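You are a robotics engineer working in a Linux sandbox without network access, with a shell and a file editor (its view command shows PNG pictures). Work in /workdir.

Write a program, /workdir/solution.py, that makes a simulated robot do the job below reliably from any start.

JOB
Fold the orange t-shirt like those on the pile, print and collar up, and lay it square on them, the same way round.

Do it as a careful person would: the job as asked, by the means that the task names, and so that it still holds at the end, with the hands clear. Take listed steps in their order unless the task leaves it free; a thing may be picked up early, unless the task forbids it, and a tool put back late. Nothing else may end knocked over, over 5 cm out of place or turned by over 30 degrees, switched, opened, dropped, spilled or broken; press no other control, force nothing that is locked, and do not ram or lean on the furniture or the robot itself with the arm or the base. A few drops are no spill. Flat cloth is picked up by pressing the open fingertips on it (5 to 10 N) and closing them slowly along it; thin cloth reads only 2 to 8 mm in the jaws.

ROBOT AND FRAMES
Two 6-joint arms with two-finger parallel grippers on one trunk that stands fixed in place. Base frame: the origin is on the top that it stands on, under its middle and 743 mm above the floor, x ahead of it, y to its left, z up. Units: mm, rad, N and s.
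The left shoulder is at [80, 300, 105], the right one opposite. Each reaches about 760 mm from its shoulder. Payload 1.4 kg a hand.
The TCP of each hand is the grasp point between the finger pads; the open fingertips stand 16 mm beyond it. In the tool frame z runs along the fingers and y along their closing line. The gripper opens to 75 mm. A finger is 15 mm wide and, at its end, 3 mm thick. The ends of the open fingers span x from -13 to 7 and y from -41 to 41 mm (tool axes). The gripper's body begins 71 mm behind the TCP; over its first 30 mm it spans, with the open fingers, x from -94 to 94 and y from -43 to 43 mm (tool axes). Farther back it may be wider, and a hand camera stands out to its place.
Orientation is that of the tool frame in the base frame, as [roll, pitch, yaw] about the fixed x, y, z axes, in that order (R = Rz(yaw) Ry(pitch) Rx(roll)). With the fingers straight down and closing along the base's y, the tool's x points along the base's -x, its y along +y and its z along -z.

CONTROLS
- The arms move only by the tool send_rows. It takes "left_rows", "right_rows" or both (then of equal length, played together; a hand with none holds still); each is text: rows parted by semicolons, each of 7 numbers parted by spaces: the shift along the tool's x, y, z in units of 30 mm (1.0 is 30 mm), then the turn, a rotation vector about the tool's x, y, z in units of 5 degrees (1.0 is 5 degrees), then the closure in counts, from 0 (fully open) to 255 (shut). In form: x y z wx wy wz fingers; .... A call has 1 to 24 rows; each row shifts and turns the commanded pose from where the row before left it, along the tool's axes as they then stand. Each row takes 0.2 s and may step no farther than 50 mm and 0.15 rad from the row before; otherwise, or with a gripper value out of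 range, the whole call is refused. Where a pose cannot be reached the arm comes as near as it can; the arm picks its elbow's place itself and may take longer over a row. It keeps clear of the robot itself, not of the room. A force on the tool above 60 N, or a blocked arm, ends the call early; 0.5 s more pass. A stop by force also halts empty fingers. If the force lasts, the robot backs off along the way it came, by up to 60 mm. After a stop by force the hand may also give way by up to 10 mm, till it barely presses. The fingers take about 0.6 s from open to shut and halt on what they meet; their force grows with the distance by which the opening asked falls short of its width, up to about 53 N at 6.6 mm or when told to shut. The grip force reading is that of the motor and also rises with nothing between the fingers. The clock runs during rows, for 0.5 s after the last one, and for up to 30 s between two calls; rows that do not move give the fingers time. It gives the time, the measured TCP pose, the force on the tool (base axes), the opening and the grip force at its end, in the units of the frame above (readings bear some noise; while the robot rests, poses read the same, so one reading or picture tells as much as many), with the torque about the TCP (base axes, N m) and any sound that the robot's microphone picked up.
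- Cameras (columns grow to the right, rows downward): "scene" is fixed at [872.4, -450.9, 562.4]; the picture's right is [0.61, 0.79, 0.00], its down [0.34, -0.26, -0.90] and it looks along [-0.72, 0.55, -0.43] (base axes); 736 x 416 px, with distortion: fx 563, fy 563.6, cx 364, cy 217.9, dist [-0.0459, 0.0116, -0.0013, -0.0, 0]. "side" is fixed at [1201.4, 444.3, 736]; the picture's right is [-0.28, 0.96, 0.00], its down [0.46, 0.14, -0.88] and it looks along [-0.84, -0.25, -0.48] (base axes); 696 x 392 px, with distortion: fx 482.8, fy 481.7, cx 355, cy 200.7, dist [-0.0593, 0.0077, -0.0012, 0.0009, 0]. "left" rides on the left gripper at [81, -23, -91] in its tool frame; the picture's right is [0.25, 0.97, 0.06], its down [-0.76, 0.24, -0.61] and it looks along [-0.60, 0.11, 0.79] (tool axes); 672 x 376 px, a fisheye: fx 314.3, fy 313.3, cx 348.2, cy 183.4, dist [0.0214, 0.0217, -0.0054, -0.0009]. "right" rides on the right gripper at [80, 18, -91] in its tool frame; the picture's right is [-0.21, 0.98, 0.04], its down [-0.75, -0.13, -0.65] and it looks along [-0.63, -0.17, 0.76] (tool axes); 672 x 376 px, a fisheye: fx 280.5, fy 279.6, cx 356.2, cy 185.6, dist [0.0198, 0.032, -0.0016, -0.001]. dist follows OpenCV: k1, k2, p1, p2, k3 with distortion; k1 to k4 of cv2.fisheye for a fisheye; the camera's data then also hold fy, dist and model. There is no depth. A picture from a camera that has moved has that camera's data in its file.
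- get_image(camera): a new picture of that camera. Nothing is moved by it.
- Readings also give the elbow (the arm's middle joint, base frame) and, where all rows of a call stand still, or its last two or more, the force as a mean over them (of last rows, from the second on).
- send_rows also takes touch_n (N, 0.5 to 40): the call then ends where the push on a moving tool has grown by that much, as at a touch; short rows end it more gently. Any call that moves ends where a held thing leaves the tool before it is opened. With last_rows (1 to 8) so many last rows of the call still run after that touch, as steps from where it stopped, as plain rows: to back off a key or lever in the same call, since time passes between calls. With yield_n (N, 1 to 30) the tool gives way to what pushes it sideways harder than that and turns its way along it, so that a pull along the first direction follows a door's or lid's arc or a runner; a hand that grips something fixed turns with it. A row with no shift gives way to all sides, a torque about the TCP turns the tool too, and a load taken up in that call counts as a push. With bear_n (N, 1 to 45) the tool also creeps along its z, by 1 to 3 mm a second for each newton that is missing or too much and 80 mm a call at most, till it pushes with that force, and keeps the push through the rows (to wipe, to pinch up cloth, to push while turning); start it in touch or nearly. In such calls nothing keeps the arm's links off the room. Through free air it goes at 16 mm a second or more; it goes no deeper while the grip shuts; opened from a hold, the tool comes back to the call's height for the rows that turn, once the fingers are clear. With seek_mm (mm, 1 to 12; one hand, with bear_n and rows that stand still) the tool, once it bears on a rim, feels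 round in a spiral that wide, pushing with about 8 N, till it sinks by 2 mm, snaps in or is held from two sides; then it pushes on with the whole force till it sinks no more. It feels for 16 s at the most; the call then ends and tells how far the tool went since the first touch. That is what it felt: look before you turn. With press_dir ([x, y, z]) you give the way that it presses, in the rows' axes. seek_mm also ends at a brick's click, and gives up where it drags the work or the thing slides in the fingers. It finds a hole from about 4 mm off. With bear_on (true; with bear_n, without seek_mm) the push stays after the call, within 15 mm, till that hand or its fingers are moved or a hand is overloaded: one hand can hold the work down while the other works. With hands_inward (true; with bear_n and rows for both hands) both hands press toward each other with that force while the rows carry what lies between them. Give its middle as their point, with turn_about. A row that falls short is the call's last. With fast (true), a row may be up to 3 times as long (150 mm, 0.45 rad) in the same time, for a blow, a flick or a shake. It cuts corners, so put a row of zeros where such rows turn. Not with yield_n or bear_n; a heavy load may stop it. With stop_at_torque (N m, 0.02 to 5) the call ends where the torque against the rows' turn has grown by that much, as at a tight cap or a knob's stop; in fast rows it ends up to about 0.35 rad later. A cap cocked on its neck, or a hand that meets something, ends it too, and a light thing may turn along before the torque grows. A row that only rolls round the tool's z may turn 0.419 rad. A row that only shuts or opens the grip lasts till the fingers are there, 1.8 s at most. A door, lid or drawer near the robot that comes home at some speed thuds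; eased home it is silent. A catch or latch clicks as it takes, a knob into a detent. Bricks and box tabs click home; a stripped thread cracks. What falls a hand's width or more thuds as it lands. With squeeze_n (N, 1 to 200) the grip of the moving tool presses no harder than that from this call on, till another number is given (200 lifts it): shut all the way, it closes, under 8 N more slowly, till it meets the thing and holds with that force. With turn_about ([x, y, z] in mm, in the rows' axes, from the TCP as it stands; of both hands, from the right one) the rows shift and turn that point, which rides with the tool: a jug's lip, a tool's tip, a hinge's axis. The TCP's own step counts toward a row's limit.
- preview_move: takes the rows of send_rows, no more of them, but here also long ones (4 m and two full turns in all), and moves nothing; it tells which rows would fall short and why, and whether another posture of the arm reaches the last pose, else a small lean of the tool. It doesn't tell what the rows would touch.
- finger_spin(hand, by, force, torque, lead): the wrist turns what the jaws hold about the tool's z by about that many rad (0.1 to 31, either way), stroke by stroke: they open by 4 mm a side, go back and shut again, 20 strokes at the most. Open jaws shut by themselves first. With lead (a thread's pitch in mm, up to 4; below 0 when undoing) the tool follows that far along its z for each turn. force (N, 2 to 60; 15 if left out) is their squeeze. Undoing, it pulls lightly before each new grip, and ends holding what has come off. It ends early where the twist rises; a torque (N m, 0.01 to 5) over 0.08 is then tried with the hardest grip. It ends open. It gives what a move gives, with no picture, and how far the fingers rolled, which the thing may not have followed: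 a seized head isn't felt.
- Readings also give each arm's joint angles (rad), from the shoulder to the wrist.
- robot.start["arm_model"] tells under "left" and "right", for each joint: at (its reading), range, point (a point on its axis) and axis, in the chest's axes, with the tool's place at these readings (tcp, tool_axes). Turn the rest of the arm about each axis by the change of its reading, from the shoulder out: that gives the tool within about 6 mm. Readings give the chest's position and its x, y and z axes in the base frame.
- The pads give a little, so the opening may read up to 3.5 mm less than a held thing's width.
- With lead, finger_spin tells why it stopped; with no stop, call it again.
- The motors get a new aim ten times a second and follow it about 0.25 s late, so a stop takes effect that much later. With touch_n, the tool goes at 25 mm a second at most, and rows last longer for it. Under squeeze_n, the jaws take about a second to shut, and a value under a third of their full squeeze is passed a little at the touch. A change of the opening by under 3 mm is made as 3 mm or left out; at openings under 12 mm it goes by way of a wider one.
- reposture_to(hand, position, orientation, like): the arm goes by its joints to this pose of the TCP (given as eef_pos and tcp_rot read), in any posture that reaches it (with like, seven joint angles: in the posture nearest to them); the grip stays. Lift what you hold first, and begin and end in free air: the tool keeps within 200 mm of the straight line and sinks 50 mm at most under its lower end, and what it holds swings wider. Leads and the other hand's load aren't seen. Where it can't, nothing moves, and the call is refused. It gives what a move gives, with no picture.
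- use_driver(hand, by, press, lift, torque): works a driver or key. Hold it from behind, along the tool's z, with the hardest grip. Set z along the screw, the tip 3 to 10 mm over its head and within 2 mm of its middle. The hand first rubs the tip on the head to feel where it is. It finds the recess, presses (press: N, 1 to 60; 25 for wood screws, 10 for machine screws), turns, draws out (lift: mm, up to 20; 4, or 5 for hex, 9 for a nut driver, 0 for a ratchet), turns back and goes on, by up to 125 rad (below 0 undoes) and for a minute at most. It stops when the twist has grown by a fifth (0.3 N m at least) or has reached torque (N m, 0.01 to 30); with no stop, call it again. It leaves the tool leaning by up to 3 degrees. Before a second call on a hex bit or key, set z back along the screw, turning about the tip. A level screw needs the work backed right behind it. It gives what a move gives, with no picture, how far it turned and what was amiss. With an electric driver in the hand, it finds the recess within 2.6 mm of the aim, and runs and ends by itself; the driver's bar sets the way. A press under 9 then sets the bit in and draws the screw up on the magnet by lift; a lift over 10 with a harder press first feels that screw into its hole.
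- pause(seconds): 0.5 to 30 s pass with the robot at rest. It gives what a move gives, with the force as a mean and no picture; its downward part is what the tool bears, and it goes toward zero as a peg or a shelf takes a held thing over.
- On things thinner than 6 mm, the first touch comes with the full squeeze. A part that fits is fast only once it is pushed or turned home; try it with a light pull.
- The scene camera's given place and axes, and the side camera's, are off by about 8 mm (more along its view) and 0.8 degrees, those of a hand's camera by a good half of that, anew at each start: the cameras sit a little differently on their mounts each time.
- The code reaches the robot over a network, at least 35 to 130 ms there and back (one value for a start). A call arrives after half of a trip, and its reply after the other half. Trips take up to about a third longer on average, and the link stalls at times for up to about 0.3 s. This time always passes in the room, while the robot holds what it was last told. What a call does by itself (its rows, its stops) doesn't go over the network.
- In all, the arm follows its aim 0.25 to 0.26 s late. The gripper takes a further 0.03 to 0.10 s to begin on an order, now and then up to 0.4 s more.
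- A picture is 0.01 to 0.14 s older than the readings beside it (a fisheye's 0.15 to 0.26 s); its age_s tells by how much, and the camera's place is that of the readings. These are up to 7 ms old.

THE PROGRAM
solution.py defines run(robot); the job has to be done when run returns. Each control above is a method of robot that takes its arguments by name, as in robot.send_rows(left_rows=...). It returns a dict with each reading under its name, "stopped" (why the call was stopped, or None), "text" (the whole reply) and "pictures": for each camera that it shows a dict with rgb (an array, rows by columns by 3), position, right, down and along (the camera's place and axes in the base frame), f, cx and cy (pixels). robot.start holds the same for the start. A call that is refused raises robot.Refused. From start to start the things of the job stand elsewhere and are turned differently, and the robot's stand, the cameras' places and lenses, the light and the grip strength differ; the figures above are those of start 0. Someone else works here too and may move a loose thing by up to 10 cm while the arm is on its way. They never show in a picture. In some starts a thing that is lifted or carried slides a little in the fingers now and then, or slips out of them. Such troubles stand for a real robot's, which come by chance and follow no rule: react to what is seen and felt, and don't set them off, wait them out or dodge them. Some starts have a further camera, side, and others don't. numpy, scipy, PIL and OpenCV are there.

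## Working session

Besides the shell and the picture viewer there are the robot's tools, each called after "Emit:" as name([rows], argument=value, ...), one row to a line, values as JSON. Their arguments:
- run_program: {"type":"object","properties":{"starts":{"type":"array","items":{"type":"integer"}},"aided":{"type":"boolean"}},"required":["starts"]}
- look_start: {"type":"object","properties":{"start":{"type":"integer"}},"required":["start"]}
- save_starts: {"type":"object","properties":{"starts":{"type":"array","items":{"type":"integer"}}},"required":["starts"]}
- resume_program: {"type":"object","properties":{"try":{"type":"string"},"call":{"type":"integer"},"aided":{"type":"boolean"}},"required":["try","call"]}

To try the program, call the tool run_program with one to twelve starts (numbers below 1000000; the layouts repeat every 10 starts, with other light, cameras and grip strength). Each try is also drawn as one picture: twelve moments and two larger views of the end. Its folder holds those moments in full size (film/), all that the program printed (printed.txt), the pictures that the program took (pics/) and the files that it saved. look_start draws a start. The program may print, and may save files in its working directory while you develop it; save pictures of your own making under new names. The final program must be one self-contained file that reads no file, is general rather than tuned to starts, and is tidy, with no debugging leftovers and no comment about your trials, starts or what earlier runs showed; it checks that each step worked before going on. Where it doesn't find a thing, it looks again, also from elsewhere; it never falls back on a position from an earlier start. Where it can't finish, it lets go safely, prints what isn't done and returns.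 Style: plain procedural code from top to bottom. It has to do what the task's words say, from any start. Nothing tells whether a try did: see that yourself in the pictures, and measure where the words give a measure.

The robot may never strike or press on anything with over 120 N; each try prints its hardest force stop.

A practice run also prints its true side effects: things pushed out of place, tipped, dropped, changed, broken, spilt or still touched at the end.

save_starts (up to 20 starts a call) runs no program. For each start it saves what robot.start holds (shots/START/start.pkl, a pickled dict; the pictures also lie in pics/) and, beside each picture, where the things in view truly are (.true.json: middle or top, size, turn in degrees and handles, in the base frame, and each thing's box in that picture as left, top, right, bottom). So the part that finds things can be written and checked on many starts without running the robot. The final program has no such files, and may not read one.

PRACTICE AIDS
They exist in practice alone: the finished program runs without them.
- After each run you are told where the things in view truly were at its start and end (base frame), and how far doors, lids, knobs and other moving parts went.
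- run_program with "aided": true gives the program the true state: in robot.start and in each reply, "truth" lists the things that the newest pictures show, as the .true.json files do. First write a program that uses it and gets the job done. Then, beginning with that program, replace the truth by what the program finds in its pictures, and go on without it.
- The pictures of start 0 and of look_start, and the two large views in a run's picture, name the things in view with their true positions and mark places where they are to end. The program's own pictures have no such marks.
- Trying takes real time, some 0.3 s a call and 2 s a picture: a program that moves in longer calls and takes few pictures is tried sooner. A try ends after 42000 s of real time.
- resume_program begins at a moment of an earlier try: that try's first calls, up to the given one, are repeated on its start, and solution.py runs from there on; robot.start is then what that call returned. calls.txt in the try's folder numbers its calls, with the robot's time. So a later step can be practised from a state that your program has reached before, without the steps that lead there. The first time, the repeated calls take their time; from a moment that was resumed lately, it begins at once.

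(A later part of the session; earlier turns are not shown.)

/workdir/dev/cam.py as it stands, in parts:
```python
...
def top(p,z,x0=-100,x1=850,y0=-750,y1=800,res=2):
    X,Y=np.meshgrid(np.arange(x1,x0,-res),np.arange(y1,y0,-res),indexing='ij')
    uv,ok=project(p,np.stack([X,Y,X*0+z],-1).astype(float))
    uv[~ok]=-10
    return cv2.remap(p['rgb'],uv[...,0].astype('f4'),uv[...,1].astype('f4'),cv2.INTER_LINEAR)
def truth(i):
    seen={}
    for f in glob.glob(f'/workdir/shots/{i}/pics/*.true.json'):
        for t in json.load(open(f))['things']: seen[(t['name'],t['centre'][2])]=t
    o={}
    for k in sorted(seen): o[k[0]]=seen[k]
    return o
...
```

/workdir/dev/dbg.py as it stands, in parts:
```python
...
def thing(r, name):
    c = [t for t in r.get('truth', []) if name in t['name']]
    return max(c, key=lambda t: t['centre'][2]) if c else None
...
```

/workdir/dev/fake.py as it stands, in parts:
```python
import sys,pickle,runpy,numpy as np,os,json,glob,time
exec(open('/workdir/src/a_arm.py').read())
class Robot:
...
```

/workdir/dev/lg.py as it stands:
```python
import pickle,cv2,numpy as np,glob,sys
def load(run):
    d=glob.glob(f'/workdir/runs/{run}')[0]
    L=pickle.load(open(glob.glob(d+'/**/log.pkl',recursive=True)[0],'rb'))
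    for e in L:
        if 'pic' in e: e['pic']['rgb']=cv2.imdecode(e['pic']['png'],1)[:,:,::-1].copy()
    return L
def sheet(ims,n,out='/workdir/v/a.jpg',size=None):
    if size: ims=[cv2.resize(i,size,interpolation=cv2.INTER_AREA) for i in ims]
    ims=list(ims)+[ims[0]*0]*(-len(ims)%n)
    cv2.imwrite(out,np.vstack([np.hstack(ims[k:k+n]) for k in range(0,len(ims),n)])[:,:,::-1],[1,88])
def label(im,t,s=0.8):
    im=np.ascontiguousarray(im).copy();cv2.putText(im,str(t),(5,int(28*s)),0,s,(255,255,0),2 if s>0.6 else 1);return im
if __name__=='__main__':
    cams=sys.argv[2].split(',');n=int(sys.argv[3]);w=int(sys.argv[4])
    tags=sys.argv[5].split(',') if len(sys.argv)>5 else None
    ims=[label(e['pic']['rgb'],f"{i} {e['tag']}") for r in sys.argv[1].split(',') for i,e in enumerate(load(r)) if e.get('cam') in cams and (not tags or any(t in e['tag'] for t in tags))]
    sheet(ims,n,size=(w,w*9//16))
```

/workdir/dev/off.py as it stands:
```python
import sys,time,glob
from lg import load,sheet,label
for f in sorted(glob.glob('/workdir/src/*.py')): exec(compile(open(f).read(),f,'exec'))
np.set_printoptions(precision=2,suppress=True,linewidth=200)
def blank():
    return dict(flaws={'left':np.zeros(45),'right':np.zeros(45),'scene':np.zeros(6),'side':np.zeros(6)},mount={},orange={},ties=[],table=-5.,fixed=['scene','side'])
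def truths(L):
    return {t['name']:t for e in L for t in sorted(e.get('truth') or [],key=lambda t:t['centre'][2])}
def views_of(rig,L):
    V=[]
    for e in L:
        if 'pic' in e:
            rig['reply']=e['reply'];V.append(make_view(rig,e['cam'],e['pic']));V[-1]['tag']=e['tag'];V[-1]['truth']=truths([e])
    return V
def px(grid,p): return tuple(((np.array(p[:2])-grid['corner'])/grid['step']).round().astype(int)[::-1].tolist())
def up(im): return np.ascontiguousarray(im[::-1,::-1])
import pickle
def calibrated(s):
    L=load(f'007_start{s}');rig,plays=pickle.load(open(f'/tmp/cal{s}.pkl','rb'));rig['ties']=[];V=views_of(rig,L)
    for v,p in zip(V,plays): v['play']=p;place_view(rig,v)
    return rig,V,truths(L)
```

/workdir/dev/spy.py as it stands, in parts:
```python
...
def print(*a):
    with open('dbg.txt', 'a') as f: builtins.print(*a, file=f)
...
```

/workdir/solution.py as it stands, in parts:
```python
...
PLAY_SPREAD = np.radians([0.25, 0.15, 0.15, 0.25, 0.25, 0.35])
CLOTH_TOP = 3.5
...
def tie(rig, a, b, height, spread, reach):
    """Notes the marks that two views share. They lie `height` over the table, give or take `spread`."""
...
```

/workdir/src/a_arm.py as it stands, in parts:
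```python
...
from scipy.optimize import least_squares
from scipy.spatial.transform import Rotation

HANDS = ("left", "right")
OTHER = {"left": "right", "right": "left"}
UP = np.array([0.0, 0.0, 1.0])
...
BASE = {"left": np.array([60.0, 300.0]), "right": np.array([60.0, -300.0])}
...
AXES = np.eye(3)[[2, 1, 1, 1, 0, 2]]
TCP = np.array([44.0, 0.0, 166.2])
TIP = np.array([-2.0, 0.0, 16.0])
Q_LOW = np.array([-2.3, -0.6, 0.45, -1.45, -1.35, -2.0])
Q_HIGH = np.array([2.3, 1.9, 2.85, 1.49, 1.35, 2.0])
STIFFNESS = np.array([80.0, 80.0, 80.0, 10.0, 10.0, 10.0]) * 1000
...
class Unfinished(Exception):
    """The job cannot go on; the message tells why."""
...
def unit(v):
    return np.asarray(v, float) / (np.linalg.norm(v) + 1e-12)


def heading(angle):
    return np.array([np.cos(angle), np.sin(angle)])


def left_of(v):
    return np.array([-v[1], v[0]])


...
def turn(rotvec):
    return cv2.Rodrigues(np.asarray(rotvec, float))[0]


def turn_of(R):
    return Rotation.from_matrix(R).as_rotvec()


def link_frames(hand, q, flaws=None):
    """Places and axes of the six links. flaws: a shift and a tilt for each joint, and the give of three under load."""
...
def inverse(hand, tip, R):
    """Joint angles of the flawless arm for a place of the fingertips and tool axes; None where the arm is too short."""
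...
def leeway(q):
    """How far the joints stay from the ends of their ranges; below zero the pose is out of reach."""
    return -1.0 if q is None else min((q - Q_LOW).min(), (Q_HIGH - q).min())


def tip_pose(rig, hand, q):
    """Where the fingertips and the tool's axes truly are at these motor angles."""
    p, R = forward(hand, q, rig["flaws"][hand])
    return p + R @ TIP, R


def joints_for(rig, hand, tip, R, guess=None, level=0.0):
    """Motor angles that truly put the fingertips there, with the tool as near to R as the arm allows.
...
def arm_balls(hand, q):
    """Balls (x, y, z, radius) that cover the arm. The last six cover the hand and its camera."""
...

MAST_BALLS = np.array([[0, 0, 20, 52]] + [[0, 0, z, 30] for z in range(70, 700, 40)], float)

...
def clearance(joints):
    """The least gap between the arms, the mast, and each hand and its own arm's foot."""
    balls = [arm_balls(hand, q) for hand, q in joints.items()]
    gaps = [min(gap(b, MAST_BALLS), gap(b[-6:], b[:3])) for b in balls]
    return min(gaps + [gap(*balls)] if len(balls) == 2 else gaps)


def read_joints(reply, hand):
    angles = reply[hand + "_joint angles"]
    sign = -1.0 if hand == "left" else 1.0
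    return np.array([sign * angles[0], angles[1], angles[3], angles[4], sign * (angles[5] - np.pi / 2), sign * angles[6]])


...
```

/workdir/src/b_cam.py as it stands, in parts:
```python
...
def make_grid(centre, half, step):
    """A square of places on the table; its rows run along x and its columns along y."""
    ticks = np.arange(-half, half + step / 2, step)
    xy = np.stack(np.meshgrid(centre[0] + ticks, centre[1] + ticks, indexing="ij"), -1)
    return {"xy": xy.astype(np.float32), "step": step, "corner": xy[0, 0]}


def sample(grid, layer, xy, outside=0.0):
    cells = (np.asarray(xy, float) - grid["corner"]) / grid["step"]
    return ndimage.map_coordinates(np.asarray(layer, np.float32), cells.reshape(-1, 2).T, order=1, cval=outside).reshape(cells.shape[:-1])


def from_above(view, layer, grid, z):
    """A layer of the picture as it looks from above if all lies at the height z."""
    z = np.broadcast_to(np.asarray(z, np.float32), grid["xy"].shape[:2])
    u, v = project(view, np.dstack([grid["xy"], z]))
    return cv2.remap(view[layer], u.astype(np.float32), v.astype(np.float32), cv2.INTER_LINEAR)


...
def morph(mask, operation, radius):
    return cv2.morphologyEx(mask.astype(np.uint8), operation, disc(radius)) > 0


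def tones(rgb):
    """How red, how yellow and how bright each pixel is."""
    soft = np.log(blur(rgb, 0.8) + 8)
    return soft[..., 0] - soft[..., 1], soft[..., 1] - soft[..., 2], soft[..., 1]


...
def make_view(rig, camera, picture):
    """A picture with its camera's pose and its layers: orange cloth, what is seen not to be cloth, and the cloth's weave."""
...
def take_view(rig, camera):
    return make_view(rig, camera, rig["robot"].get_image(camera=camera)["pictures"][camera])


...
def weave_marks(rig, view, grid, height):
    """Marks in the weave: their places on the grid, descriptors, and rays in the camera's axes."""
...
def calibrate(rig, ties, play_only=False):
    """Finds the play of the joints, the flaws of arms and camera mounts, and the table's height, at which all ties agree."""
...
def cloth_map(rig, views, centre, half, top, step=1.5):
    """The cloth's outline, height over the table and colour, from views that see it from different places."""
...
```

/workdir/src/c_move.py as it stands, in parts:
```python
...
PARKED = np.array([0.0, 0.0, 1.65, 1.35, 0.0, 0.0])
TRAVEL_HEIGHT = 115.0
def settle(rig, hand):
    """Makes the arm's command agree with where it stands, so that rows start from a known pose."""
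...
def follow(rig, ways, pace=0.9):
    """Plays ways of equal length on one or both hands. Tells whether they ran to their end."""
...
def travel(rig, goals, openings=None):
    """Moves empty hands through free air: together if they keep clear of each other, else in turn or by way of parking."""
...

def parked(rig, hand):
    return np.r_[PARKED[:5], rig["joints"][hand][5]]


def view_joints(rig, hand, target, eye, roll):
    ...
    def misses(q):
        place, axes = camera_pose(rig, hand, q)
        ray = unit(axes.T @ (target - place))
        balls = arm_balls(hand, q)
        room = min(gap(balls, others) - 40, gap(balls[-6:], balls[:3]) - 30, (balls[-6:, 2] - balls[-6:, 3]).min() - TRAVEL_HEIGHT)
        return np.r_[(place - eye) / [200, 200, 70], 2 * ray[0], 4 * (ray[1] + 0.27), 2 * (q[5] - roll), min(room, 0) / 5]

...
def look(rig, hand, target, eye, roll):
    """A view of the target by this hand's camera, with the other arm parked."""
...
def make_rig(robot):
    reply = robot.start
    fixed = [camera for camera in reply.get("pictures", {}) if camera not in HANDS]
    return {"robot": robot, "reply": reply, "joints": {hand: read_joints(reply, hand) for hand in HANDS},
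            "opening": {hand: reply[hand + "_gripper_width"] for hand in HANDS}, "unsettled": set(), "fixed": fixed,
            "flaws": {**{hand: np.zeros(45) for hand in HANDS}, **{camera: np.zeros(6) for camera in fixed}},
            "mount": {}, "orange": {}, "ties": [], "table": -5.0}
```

View /workdir/v/a.jpg

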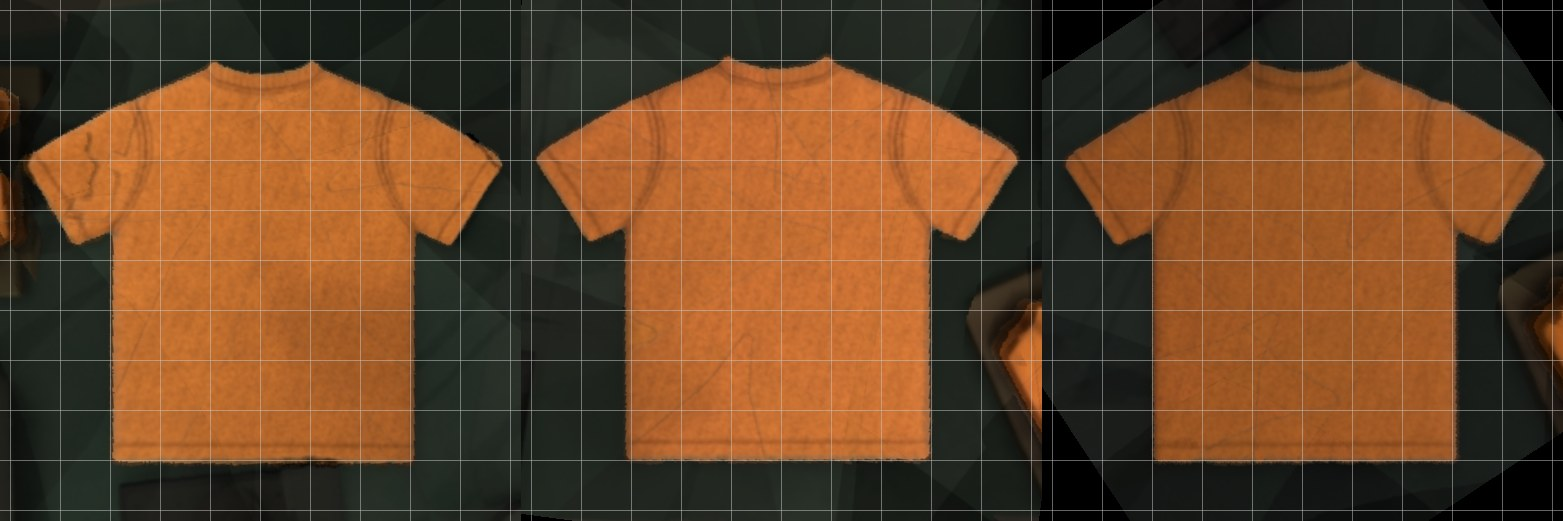

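```bash
cd /workdir && python3 - <<'EOF'
s=open('src/a_arm.py').read()
s=s.replace("[[0, 0, z, 30] for z in range(70, 700, 40)]","[[-0.18 * z, 0, z, 24 + 0.07 * z] for z in range(70, 700, 45)]")
open('src/a_arm.py','w').write(s)
s=open('src/c_move.py').read()
s=s.replace('''def parked(rig, hand):
    return np.r_[PARKED[:5], rig["joints"][hand][5]]
''','''def room_gap(rig, balls):
    """How far the balls stay inside the part of the room that is known to be free of walls."""
    return -(balls[:, :2] @ rig["room"][:, :2].T + rig["room"][:, 2] + balls[:, 3:]).max()


def rolling_gap(rig, hand, q):
    """The same for the arm and all that its camera sweeps when the hand rolls."""
    balls = arm_balls(hand, q)
    return room_gap(rig, np.r_[balls, [[*balls[-5:-3, :3].mean(0), 135]]])


def parked(rig, hand):
    """The arm drawn in, and turned away from a wall if there may be one."""
    for bearing in np.linspace(0, -0.5 * np.sign(BASE[hand][1]), 11):
        q = np.r_[bearing, PARKED[1:5], rig["joints"][hand][5]]
        if rolling_gap(rig, hand, q) > 0:
            break
    return q
''')
s=s.replace("(balls[-6:, 2] - balls[-6:, 3]).min() - TRAVEL_HEIGHT)","rolling_gap(rig, hand, q),\n                   (balls[-6:, 2] - balls[-6:, 3]).min() - TRAVEL_HEIGHT)")
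s=s.replace("ray[1] + 0.27","ray[1] + 0.32")
s=s.replace('''"mount": {}, "orange": {}, "ties": [], "table": -5.0}''','''"mount": {}, "orange": {}, "table": -5.0}''')
open('src/c_move.py','w').write(s)
s=open('src/a_arm.py').read()
s=s.replace("from scipy.spatial.transform","from scipy.spatial import ConvexHull\nfrom scipy.spatial.transform")
open('src/a_arm.py','w').write(s)
EOF
cat > src/d_find.py <<'EOF'


# ---------------------------------------------------------------- finding the table, the shirt and the pile

PLAN = make_grid([350, 0], 900, 5.0)

# Half the outline of a shirt, from the hem to the neck: along its length and across it, from the middle of its body.
HALF_SHIRT = np.array([[-200, 151], [30, 152], [17, 187], [102, 240], [149, 160], [190, 62], [201, 51], [191, 28], [188, 1]], float)
SHIRT = np.r_[HALF_SHIRT, HALF_SHIRT[::-1] * [1, -1]]


def spot(thing, local):
    """Base-frame places of points given along and across a thing."""
    ahead = heading(thing["angle"])
    return thing["centre"] + thing.get("scale", 1.0) * np.asarray(local, float) @ [ahead, left_of(ahead)]


def along_outline(corners, step):
    return np.vstack([np.linspace(a, b, int(np.linalg.norm(b - a) / step) + 1, endpoint=False) for a, b in zip(corners, np.roll(corners, -1, 0))])


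def filled(grid, corners):
    cells = ((corners - grid["corner"]) / grid["step"])[:, ::-1]
    return cv2.fillPoly(np.zeros(grid["xy"].shape[:2], np.uint8), [cells.round().astype(np.int32)], 1) > 0


def depth_in(mask, step):
    """How far each cell lies inside the mask; below zero outside it."""
    return step * np.where(mask, ndimage.distance_transform_edt(mask) - 0.5, 0.5 - ndimage.distance_transform_edt(~mask))


def joined_to(mask, seeds):
    labels = ndimage.label(mask)[0]
    return mask & np.isin(labels, labels[seeds & mask])


def table_seen(rig, view):
    """The cells of the plan in which the view shows bare table top. Its colour is taken from around the cloth."""
    steep = np.linalg.norm(PLAN["xy"] - view["place"][:2], axis=2) < 2.4 * (view["place"][2] - rig["table"])
    cloth = morph((from_above(view, "cloth", PLAN, rig["table"]) > 0.5) & steep, cv2.MORPH_OPEN, 9)
    bare = (from_above(view, "bare", PLAN, rig["table"]) > 0.99) & steep
    redness, yellowness, brightness = tones(from_above(view, "rgb", PLAN, rig["table"]))
    greenness = yellowness - redness
    ring = morph(cloth, cv2.MORPH_DILATE, 12) & bare & (greenness > 0.12)
    if ring.sum() < 200:
        return np.zeros_like(bare)
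    red, yellow, bright, green = (np.median(layer[ring]) for layer in (redness, yellowness, brightness, greenness))
    table = bare & (redness < red + 0.1) & (yellowness > yellow - 0.2) & (greenness > 0.55 * green) & (np.abs(brightness - bright) < 0.5)
    return joined_to(morph(table, cv2.MORPH_OPEN, 1), ring)


def draw_plan(rig, views):
    """Notes where the views show table and cloth, and from that the part of the room that has no walls."""
    rig["top"] = np.any([table_seen(rig, view) for view in views], 0)
    cloth, bare = (sum(from_above(view, layer, PLAN, rig["table"]) for view in views) for layer in ("cloth", "bare"))
    rig["cloth"] = cloth > 0.5 + bare
    balls = np.vstack([arm_balls(hand, read_joints(rig["robot"].start, hand)) for hand in HANDS])
    rims = balls[:, None, :2] + (balls[:, None, 3:] + 25) * heading(np.arange(16) * np.pi / 8).T
    inner = morph(morph(rig["top"] | morph(rig["cloth"], cv2.MORPH_OPEN, 12), cv2.MORPH_CLOSE, 8), cv2.MORPH_ERODE, 6)
    cameras = [view["place"][:2] for view in views]
    rig["room"] = ConvexHull(np.vstack([*rims, PLAN["xy"][inner], cameras])).equations


def widest_cloth(rig):
    """The middle of the widest patch of cloth in the plan, and half its width."""
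    depth = depth_in(rig["cloth"], PLAN["step"])
    deepest = joined_to(depth > depth.max() - 15, depth == depth.max())
    return PLAN["xy"][deepest].mean(0).astype(float), depth.max()


def nearer_hand(xy):
    return min(HANDS, key=lambda hand: np.linalg.norm(xy - BASE[hand]))


def look_around(rig, hand, centre, stands, z=0.0):
    """Views of a place. A stand gives the aim's and the camera's offsets (outward, sideways), the camera's height and the roll."""
    sign = 1.0 if rig["joints"][hand][5] + 0.001 * BASE[hand][1] > 0 else -1.0
    out = unit(centre - BASE[hand])
    axes = np.array([out, sign * left_of(out)])
    return [look(rig, hand, [*(centre + np.array(aim) @ axes), z], [*(centre + np.array(eye) @ axes), height], sign * roll)
            for aim, eye, height, roll in stands]


WIDE_STANDS = [((0, 90), (0, 70), 450, 1.9), ((0, -90), (0, -90), 450, 1.9)]
VARIED_STANDS = [((40, 50), (60, 120), 260, 1.2), ((60, 0), (-40, 0), 240, 0.0), ((-60, 0), (-120, 0), 240, -0.3),
                 ((0, -50), (0, -120), 260, -1.2), ((0, -70), (0, -60), 420, -1.9), ((0, 90), (0, 80), 420, -1.9)]
NEAR_STANDS = [((0, 0), (-30, 95), 340, 1.9), ((0, 0), (-110, 0), 330, 1.9), ((0, 0), (10, -85), 340, 1.9)]


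def survey(rig):
    """Finds the cloth, and calibrates both arms on its weave. Returns the views that were taken, and the cloth's middle."""
    start = rig["robot"].start
    views = [make_view({**rig, "reply": start}, camera, picture) for camera, picture in start["pictures"].items()]
    draw_plan(rig, views)
    for hand in HANDS:
        settle(rig, hand)
    searches = [np.array(xy, float) for xy in ((330, 80), (330, -80), (380, 330), (380, -330))]
    for attempt in range(7):
        centre, radius = widest_cloth(rig)
        if radius < (110 if attempt else 50):
            centre = searches[attempt % len(searches)]
        views += look_around(rig, nearer_hand(centre), centre, WIDE_STANDS)
        draw_plan(rig, views)
        centre, radius = widest_cloth(rig)
        if radius < 110:
            continue
        near = nearer_hand(centre)
        views = look_around(rig, OTHER[near], centre, WIDE_STANDS + VARIED_STANDS)
        views += look_around(rig, near, centre, WIDE_STANDS + VARIED_STANDS)
        views += [take_view(rig, camera) for camera in rig["fixed"]]
        grid = make_grid(centre, 190, 1.4)
        marks = [weave_marks(rig, view, grid, CLOTH_TOP) for view in views]
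        richest = np.argsort([-len(m["xy"]) for m in marks])[:2]
        pairs = {(min(i, j), max(i, j)) for i in range(len(views)) for j in (*richest, 0, 8, max(i - 1, 0)) if i != j}
        ties = [link for i, j in sorted(pairs) for link in tie(marks[i], marks[j], CLOTH_TOP, 1.5, 110)]
        if len(ties) >= 15:
            calibrate(rig, ties)
            if np.percentile([link["miss"] for link in ties], 90) < 1.3 and max(np.abs(v["play"] / PLAY_SPREAD).max() for v in views) < 4:
                draw_plan(rig, views)
                return views, widest_cloth(rig)[0]
        for flaws in rig["flaws"].values():
            flaws[:] = 0
        views = views[-4:]
    raise Unfinished("no shirt was found lying open on the table")


def fresh_map(rig, views, centre, half, height, top):
    """A map of cloth that is about `height` high, with the views first brought into agreement on it."""
    grid = make_grid(centre, min(half, 200), 1.3)
    marks = [weave_marks(rig, view, grid, height) for view in views]
    ties = [link for a, b in itertools.combinations(marks, 2) for link in tie(a, b, height, min(2 * height - 8, 40), 30)]
    if ties:
        calibrate(rig, ties, play_only=True)
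    return cloth_map(rig, views, centre, half, top)


def fit_shirt(chart, sides, near=None):
    """Lays the outline of a shirt, folded in to `sides` (right, left), on the map. near: about where its collar points."""
    grid = chart["grid"]
    corners = np.c_[SHIRT[:, 0], np.clip(SHIRT[:, 1], *sides)]
    outline = along_outline(SHIRT, 6)
    free = outline[(outline[:, 1] > sides[0] + 15) & (outline[:, 1] < sides[1] - 15)]
    creases = np.array([[v, side] for side in sides if abs(side) < 150 for v in range(-180, 170, 25)]).reshape(-1, 2)
    depth = depth_in(chart["cloth"], grid["step"])
    middle = grid["xy"][joined_to(depth > 0.6 * depth.max(), depth == depth.max())].mean(0)
    weights = np.r_[np.ones(len(free)), np.full(len(creases), 0.6)]
    points = np.r_[free, creases]

    def posed(x):
        return {"centre": x[:2], "angle": x[2] / 200, "scale": near["scale"] if near else 1 + x[3] / 200}

    def misses(x):
        return np.r_[weights * sample(grid, depth, spot(posed(x), points), -60), 0.2 * x[3]]

    fits = []
    for angle in near["angle"] + np.array([-0.5, 0, 0.5]) if near else np.arange(12) * np.pi / 6:
        x = np.r_[middle, 200 * angle, 0]
        for softness in (25, 4):
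            fit = least_squares(lambda step: misses(x + step - 100), np.full(4, 100.0), loss="cauchy", f_scale=softness, diff_step=0.005, max_nfev=30)
            x = x + fit.x - 100
        fits.append((fit.cost, x))
    shirt = posed(min(fits, key=lambda fit: fit[0])[1])
    area = filled(grid, spot(shirt, corners))
    return {**shirt, "chart": chart, "sides": list(sides), "covered": chart["cloth"][area].mean()}


def edge_from(thing, local, toward):
    """Where the cloth ends, going from a point of the thing in a direction of the thing."""
    ray = spot(thing, np.asarray(local, float) + np.arange(0, 260.0)[:, None] * unit(toward))
    outside = sample(thing["chart"]["grid"], thing["chart"]["cloth"], ray) < 0.5
    return ray[outside.argmax() if outside.any() else -1]


def local_of(thing, xy):
    ahead = heading(thing["angle"])
    return (np.asarray(xy) - thing["centre"]) @ np.column_stack([ahead, left_of(ahead)]) / thing.get("scale", 1.0)
EOF
cat > src/e_grip.py <<'EOF'


# ---------------------------------------------------------------- gripping and leading cloth

PRESS = 7.0
BITE = 22.0


def tool_axes(closing, lean=0.0):
    """Fingers down and closing along this heading, then leaned about the closing line."""
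    y = np.r_[heading(closing), 0.0]
    return turn(y * lean) @ np.column_stack([np.cross(y, -UP), y, -UP])


def pinch_axes(out, twists):
    """The tool axes, with their costs, that can pinch an edge which faces the heading `out`."""
    return [(tool_axes(out + flip + twist, lean), twist ** 2 + 0.7 * lean ** 2)
            for flip in (0, np.pi) for twist in twists for lean in np.linspace(-0.8, 0.8, 9)]


def hand_choices(rig, hand, grip):
    """The ways in which this hand can make a grip and lead it along its course: (cost, tool axes, balls at each check point)."""
    course = grip["course"]
    checks = [course[k] for k in np.linspace(0, len(course) - 1, min(len(course), 7)).round().astype(int)]
    choices = []
    for R, cost in grip["axes"]:
        q = inverse(hand, course[0][0], R)
        if leeway(q) < 0.0:
            continue
        balls = []
        for k, (tip, G) in enumerate(checks):
            q = joints_for(rig, hand, tip, G @ R, q)
            here, axes = tip_pose(rig, hand, q)
            balls.append(arm_balls(hand, q))
            wrist = np.delete(balls[-1][-9:], -2, 0)
            tight = min(clearance({hand: q}) - 12, (wrist[:, 2] - wrist[:, 3] - sample(PLAN, rig["relief"], wrist[:, :2])).min() - rig["table"] - 8)
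            cost += np.linalg.norm(here - tip) / 5 + np.linalg.norm(turn_of(G @ R @ axes.T)) ** 2 * (grip["strict"] if k else 20)
            cost += max(0.0, -tight) / 5 + (min(0.0, room_gap(rig, balls[-1])) / 120) ** 2
        choices.append((cost, R, np.array(balls)))
    return sorted(choices, key=lambda choice: choice[0])[:40]


def plan_grips(rig, grips):
    """Shares one or two grips among the hands. Returns the least cost, and for each hand its grip and tool axes."""
    plans = [(np.inf, None)]
    for hands in itertools.permutations(HANDS, len(grips)):
        for picks in itertools.product(*(hand_choices(rig, hand, grip) for hand, grip in zip(hands, grips))):
            a = picks[0][2]
            b = picks[1][2] if len(picks) == 2 else arm_balls(OTHER[hands[0]], parked(rig, OTHER[hands[0]]))[None]
            between = (np.linalg.norm(a[:, :, None, :3] - b[:, None, :, :3], axis=3) - a[:, :, None, 3] - b[:, None, :, 3]).min()
            cost = sum(pick[0] for pick in picks) + max(0.0, 20 - between) / 4
            plans.append((cost, {hand: {**grip, "R": pick[1]} for hand, grip, pick in zip(hands, grips, picks)}))
    return min(plans, key=lambda plan: plan[0])


def pressing(hand, q, force):
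    """The motor angles that make the soft joints press the fingertips down with this force."""
    places, frames = link_frames(hand, q)
    tip = places[5] + frames[5] @ (TCP + TIP)
    torques = np.cross(np.einsum("jab,jb->ja", frames, AXES), tip - places) @ (-force * UP)
    return np.clip(q + torques / STIFFNESS, Q_LOW - 0.02, Q_HIGH + 0.02)


def pinch_joints(rig, hand, grip, opening, height):
    """Motor angles at which the inner finger stands over the grip's place, whatever the opening."""
    R = grip["R"]
    outward = R[:, 1] * np.sign(R[:2, 1] @ grip["out"])
    return joints_for(rig, hand, grip["course"][0][0] + outward * max(opening - 5, 0) / 2 + height * UP, R, level=300)


def pinch(rig, plan):
    """Presses the open fingertips down astride the edges, and sweeps the outer fingers in. Tells whether all hands hold cloth."""
    hover = {hand: pinch_joints(rig, hand, grip, grip["opening"], 70) for hand, grip in plan.items()}
    if not travel(rig, {**{hand: parked(rig, hand) for hand in HANDS}, **hover}, {hand: grip["opening"] for hand, grip in plan.items()}):
        return False
    steps = int(max(grip["opening"] for grip in plan.values()) / 5)
    ways = {}
    for hand, grip in plan.items():
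        wide = grip["opening"]
        ways[hand] = [(pinch_joints(rig, hand, grip, wide, height), wide) for height in (40, 18, 6)]
        ways[hand] += [(pressing(hand, pinch_joints(rig, hand, grip, wide, 0), share * PRESS), wide) for share in (0.3, 0.7, 1.0)]
        ways[hand] += [(pressing(hand, pinch_joints(rig, hand, grip, opening, 0), PRESS + 0.1 * (k % 2)), opening)
                       for k, opening in enumerate([*np.linspace(wide, 0, steps + 1)[1:], 0])]
    return follow(rig, ways) and holding(rig, plan)


def holding(rig, hands):
    return all(rig["reply"][hand + "_gripper_width"] > 0.7 for hand in hands)


def lead(rig, plan, part=slice(None), pace=0.9):
    """Leads the gripped cloth along a part of its course. Tells whether it is still held."""
    ways = {}
    for hand, grip in plan.items():
        q, ways[hand] = rig["joints"][hand], []
        for tip, G in grip["course"][part]:
            q = joints_for(rig, hand, tip, G @ grip["R"], q)
            ways[hand].append((q, 0.0))
    return follow(rig, ways, pace) and holding(rig, plan)


def let_go(rig, hands, opening=28.0):
    """Opens the fingers and draws them out of the cloth the way they point."""
    ways = {}
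    for hand in hands:
        q, ways[hand] = rig["joints"][hand], []
        tip, R = tip_pose(rig, hand, q)
        upper = R[:, 1] * R[2, 1]
        for share, back, rise in ((0.5, 0.2, 0), (1, 0.5, 0), (1, 3, 0), (1, 14, 0), (1, 28, 4), (1, 36, 30), (1, 36, 60)):
            q = joints_for(rig, hand, tip + upper * share * opening / 2 - back * R[:, 2] + rise * UP, R, q)
            ways[hand].append((q, share * opening))
    return follow(rig, ways)


def fold_course(rig, start, end, landing, arch=0.7, lean=0.7):
    """The fingertips' arc from a grip to where it is laid down, with the hand leaning ahead more and more."""
    axis = np.r_[left_of(unit(end - start)), 0.0]
    radius = np.linalg.norm(end - start) / 2
    return [(np.r_[(start + end) / 2 + (start - end) / 2 * np.cos(t), rig["table"] + 1 + arch * radius * np.sin(t) + landing * t / np.pi],
             turn(axis * lean * t / np.pi)) for t in np.linspace(0, np.pi, 13)]
EOF
cat > dev/t9.py <<'EOF'
from off import *
import cam
class Rb: pass
ims=[]
for s in list(range(20)):
    st=cam.start(s);r=Rb();r.start=st;rig=make_rig(r)
    V=[make_view(rig,c,p) for c,p in st['pictures'].items() if c!='side' or s>=10]
    t=time.time();draw_plan(rig,V);c,rad=widest_cloth(rig)
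    print(s,c,rad,cam.truth(s)['orange club t-shirt']['centre'],[parked(rig,h)[0].round(2) for h in HANDS],'%.2f'%(time.time()-t))
    im=np.zeros(PLAN['xy'].shape[:2]+(3,),'u1');im[(PLAN['xy']@rig['room'][:,:2].T+rig['room'][:,2]).max(2)<0]=70
    im[rig['top']]+=np.array([0,120,0],'u1');im[rig['cloth']]=[255,128,0]
    for h in HANDS: cv2.circle(im,px(PLAN,BASE[h]),4,(255,255,255),1)
    ims.append(label(up(im)[50:330],s))
sheet(ims,5)
EOF
cd dev && python3 t9.py
```

```text
0 [299.07  88.32] 150.47058540778355 [310.0, 100.0, 0.0] [np.float64(0.0), np.float64(0.15)] 0.07
1 [287.37 239.14] 147.5 [317.0, 246.0, -3.0] [np.float64(0.0), np.float64(0.15)] 0.07
2 [228.65 128.65] 132.03624047073708 [296.0, 81.0, -7.0] [np.float64(0.0), np.float64(0.0)] 0.07
3 [309.29 167.18] 140.67821063276352 [316.0, 165.0, -7.0] [np.float64(0.0), np.float64(0.2)] 0.07
4 [276.91  12.73] 114.11903789690601 [327.0, -59.0, -1.0] [np.float64(-0.2), np.float64(0.15)] 0.07
5 [277.66 165.51] 149.32226450688975 [316.0, 153.0, -3.0] [np.float64(0.0), np.float64(0.1)] 0.07
6 [ 293.74 -238.74] 142.84441853748635 [317.0, -236.0, -3.0] [np.float64(-0.4), np.float64(0.0)] 0.08
7 [326.62 -90.35] 133.33077707206124 [320.0, -131.0, -6.0] [np.float64(-0.2), np.float64(0.2)] 0.08
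8 [381.1  111.34] 114.22617529928752 [321.0, 184.0, -6.0] [np.float64(0.0), np.float64(0.15)] 0.07
9 [298.89 211.67] 105.4351657246145 [322.0, 261.0, -6.0] [np.float64(0.0), np.float64(0.2)] 0.07
10 [300.86 123.28] 144.55441169852742 [310.0, 100.0, 0.0] [np.float64(0.0), np.float64(0.1)] 0.10
11 [263.75 248.62] 149.5690632574555 [317.0, 246.0, -3.0] [np.float64(0.0), np.float64(0.2)] 0.10
12 [186.5 125. ] 105.66653826391969 [296.0, 81.0, -7.0] [np.float64(0.0), np.float64(0.1)] 0.10
13 [324.32 158.91] 149.5690632574555 [316.0, 165.0, -7.0] [np.float64(0.0), np.float64(0.0)] 0.09
14 [331.62 -60.58] 141.80869689661813 [327.0, -59.0, -1.0] [np.float64(-0.2), np.float64(0.15)] 0.10
15 [301.84 160.85] 147.33324063771698 [316.0, 153.0, -3.0] [np.float64(0.0), np.float64(0.2)] 0.09
16 [ 305.73 -248.2 ] 144.55441169852742 [317.0, -236.0, -3.0] [np.float64(-0.4), np.float64(0.0)] 0.10
17 [321.9  -92.38] 138.9213562373095 [320.0, -131.0, -6.0] [np.float64(-0.2), np.float64(0.0)] 0.10
18 [318.19 194.4 ] 145.23286702694156 [321.0, 184.0, -6.0] [np.float64(0.0), np.float64(0.1)] 0.09
19 [275.48 328.15] 114.22617529928752 [322.0, 261.0, -6.0] [np.float64(0.0), np.float64(0.2)] 0.10
```

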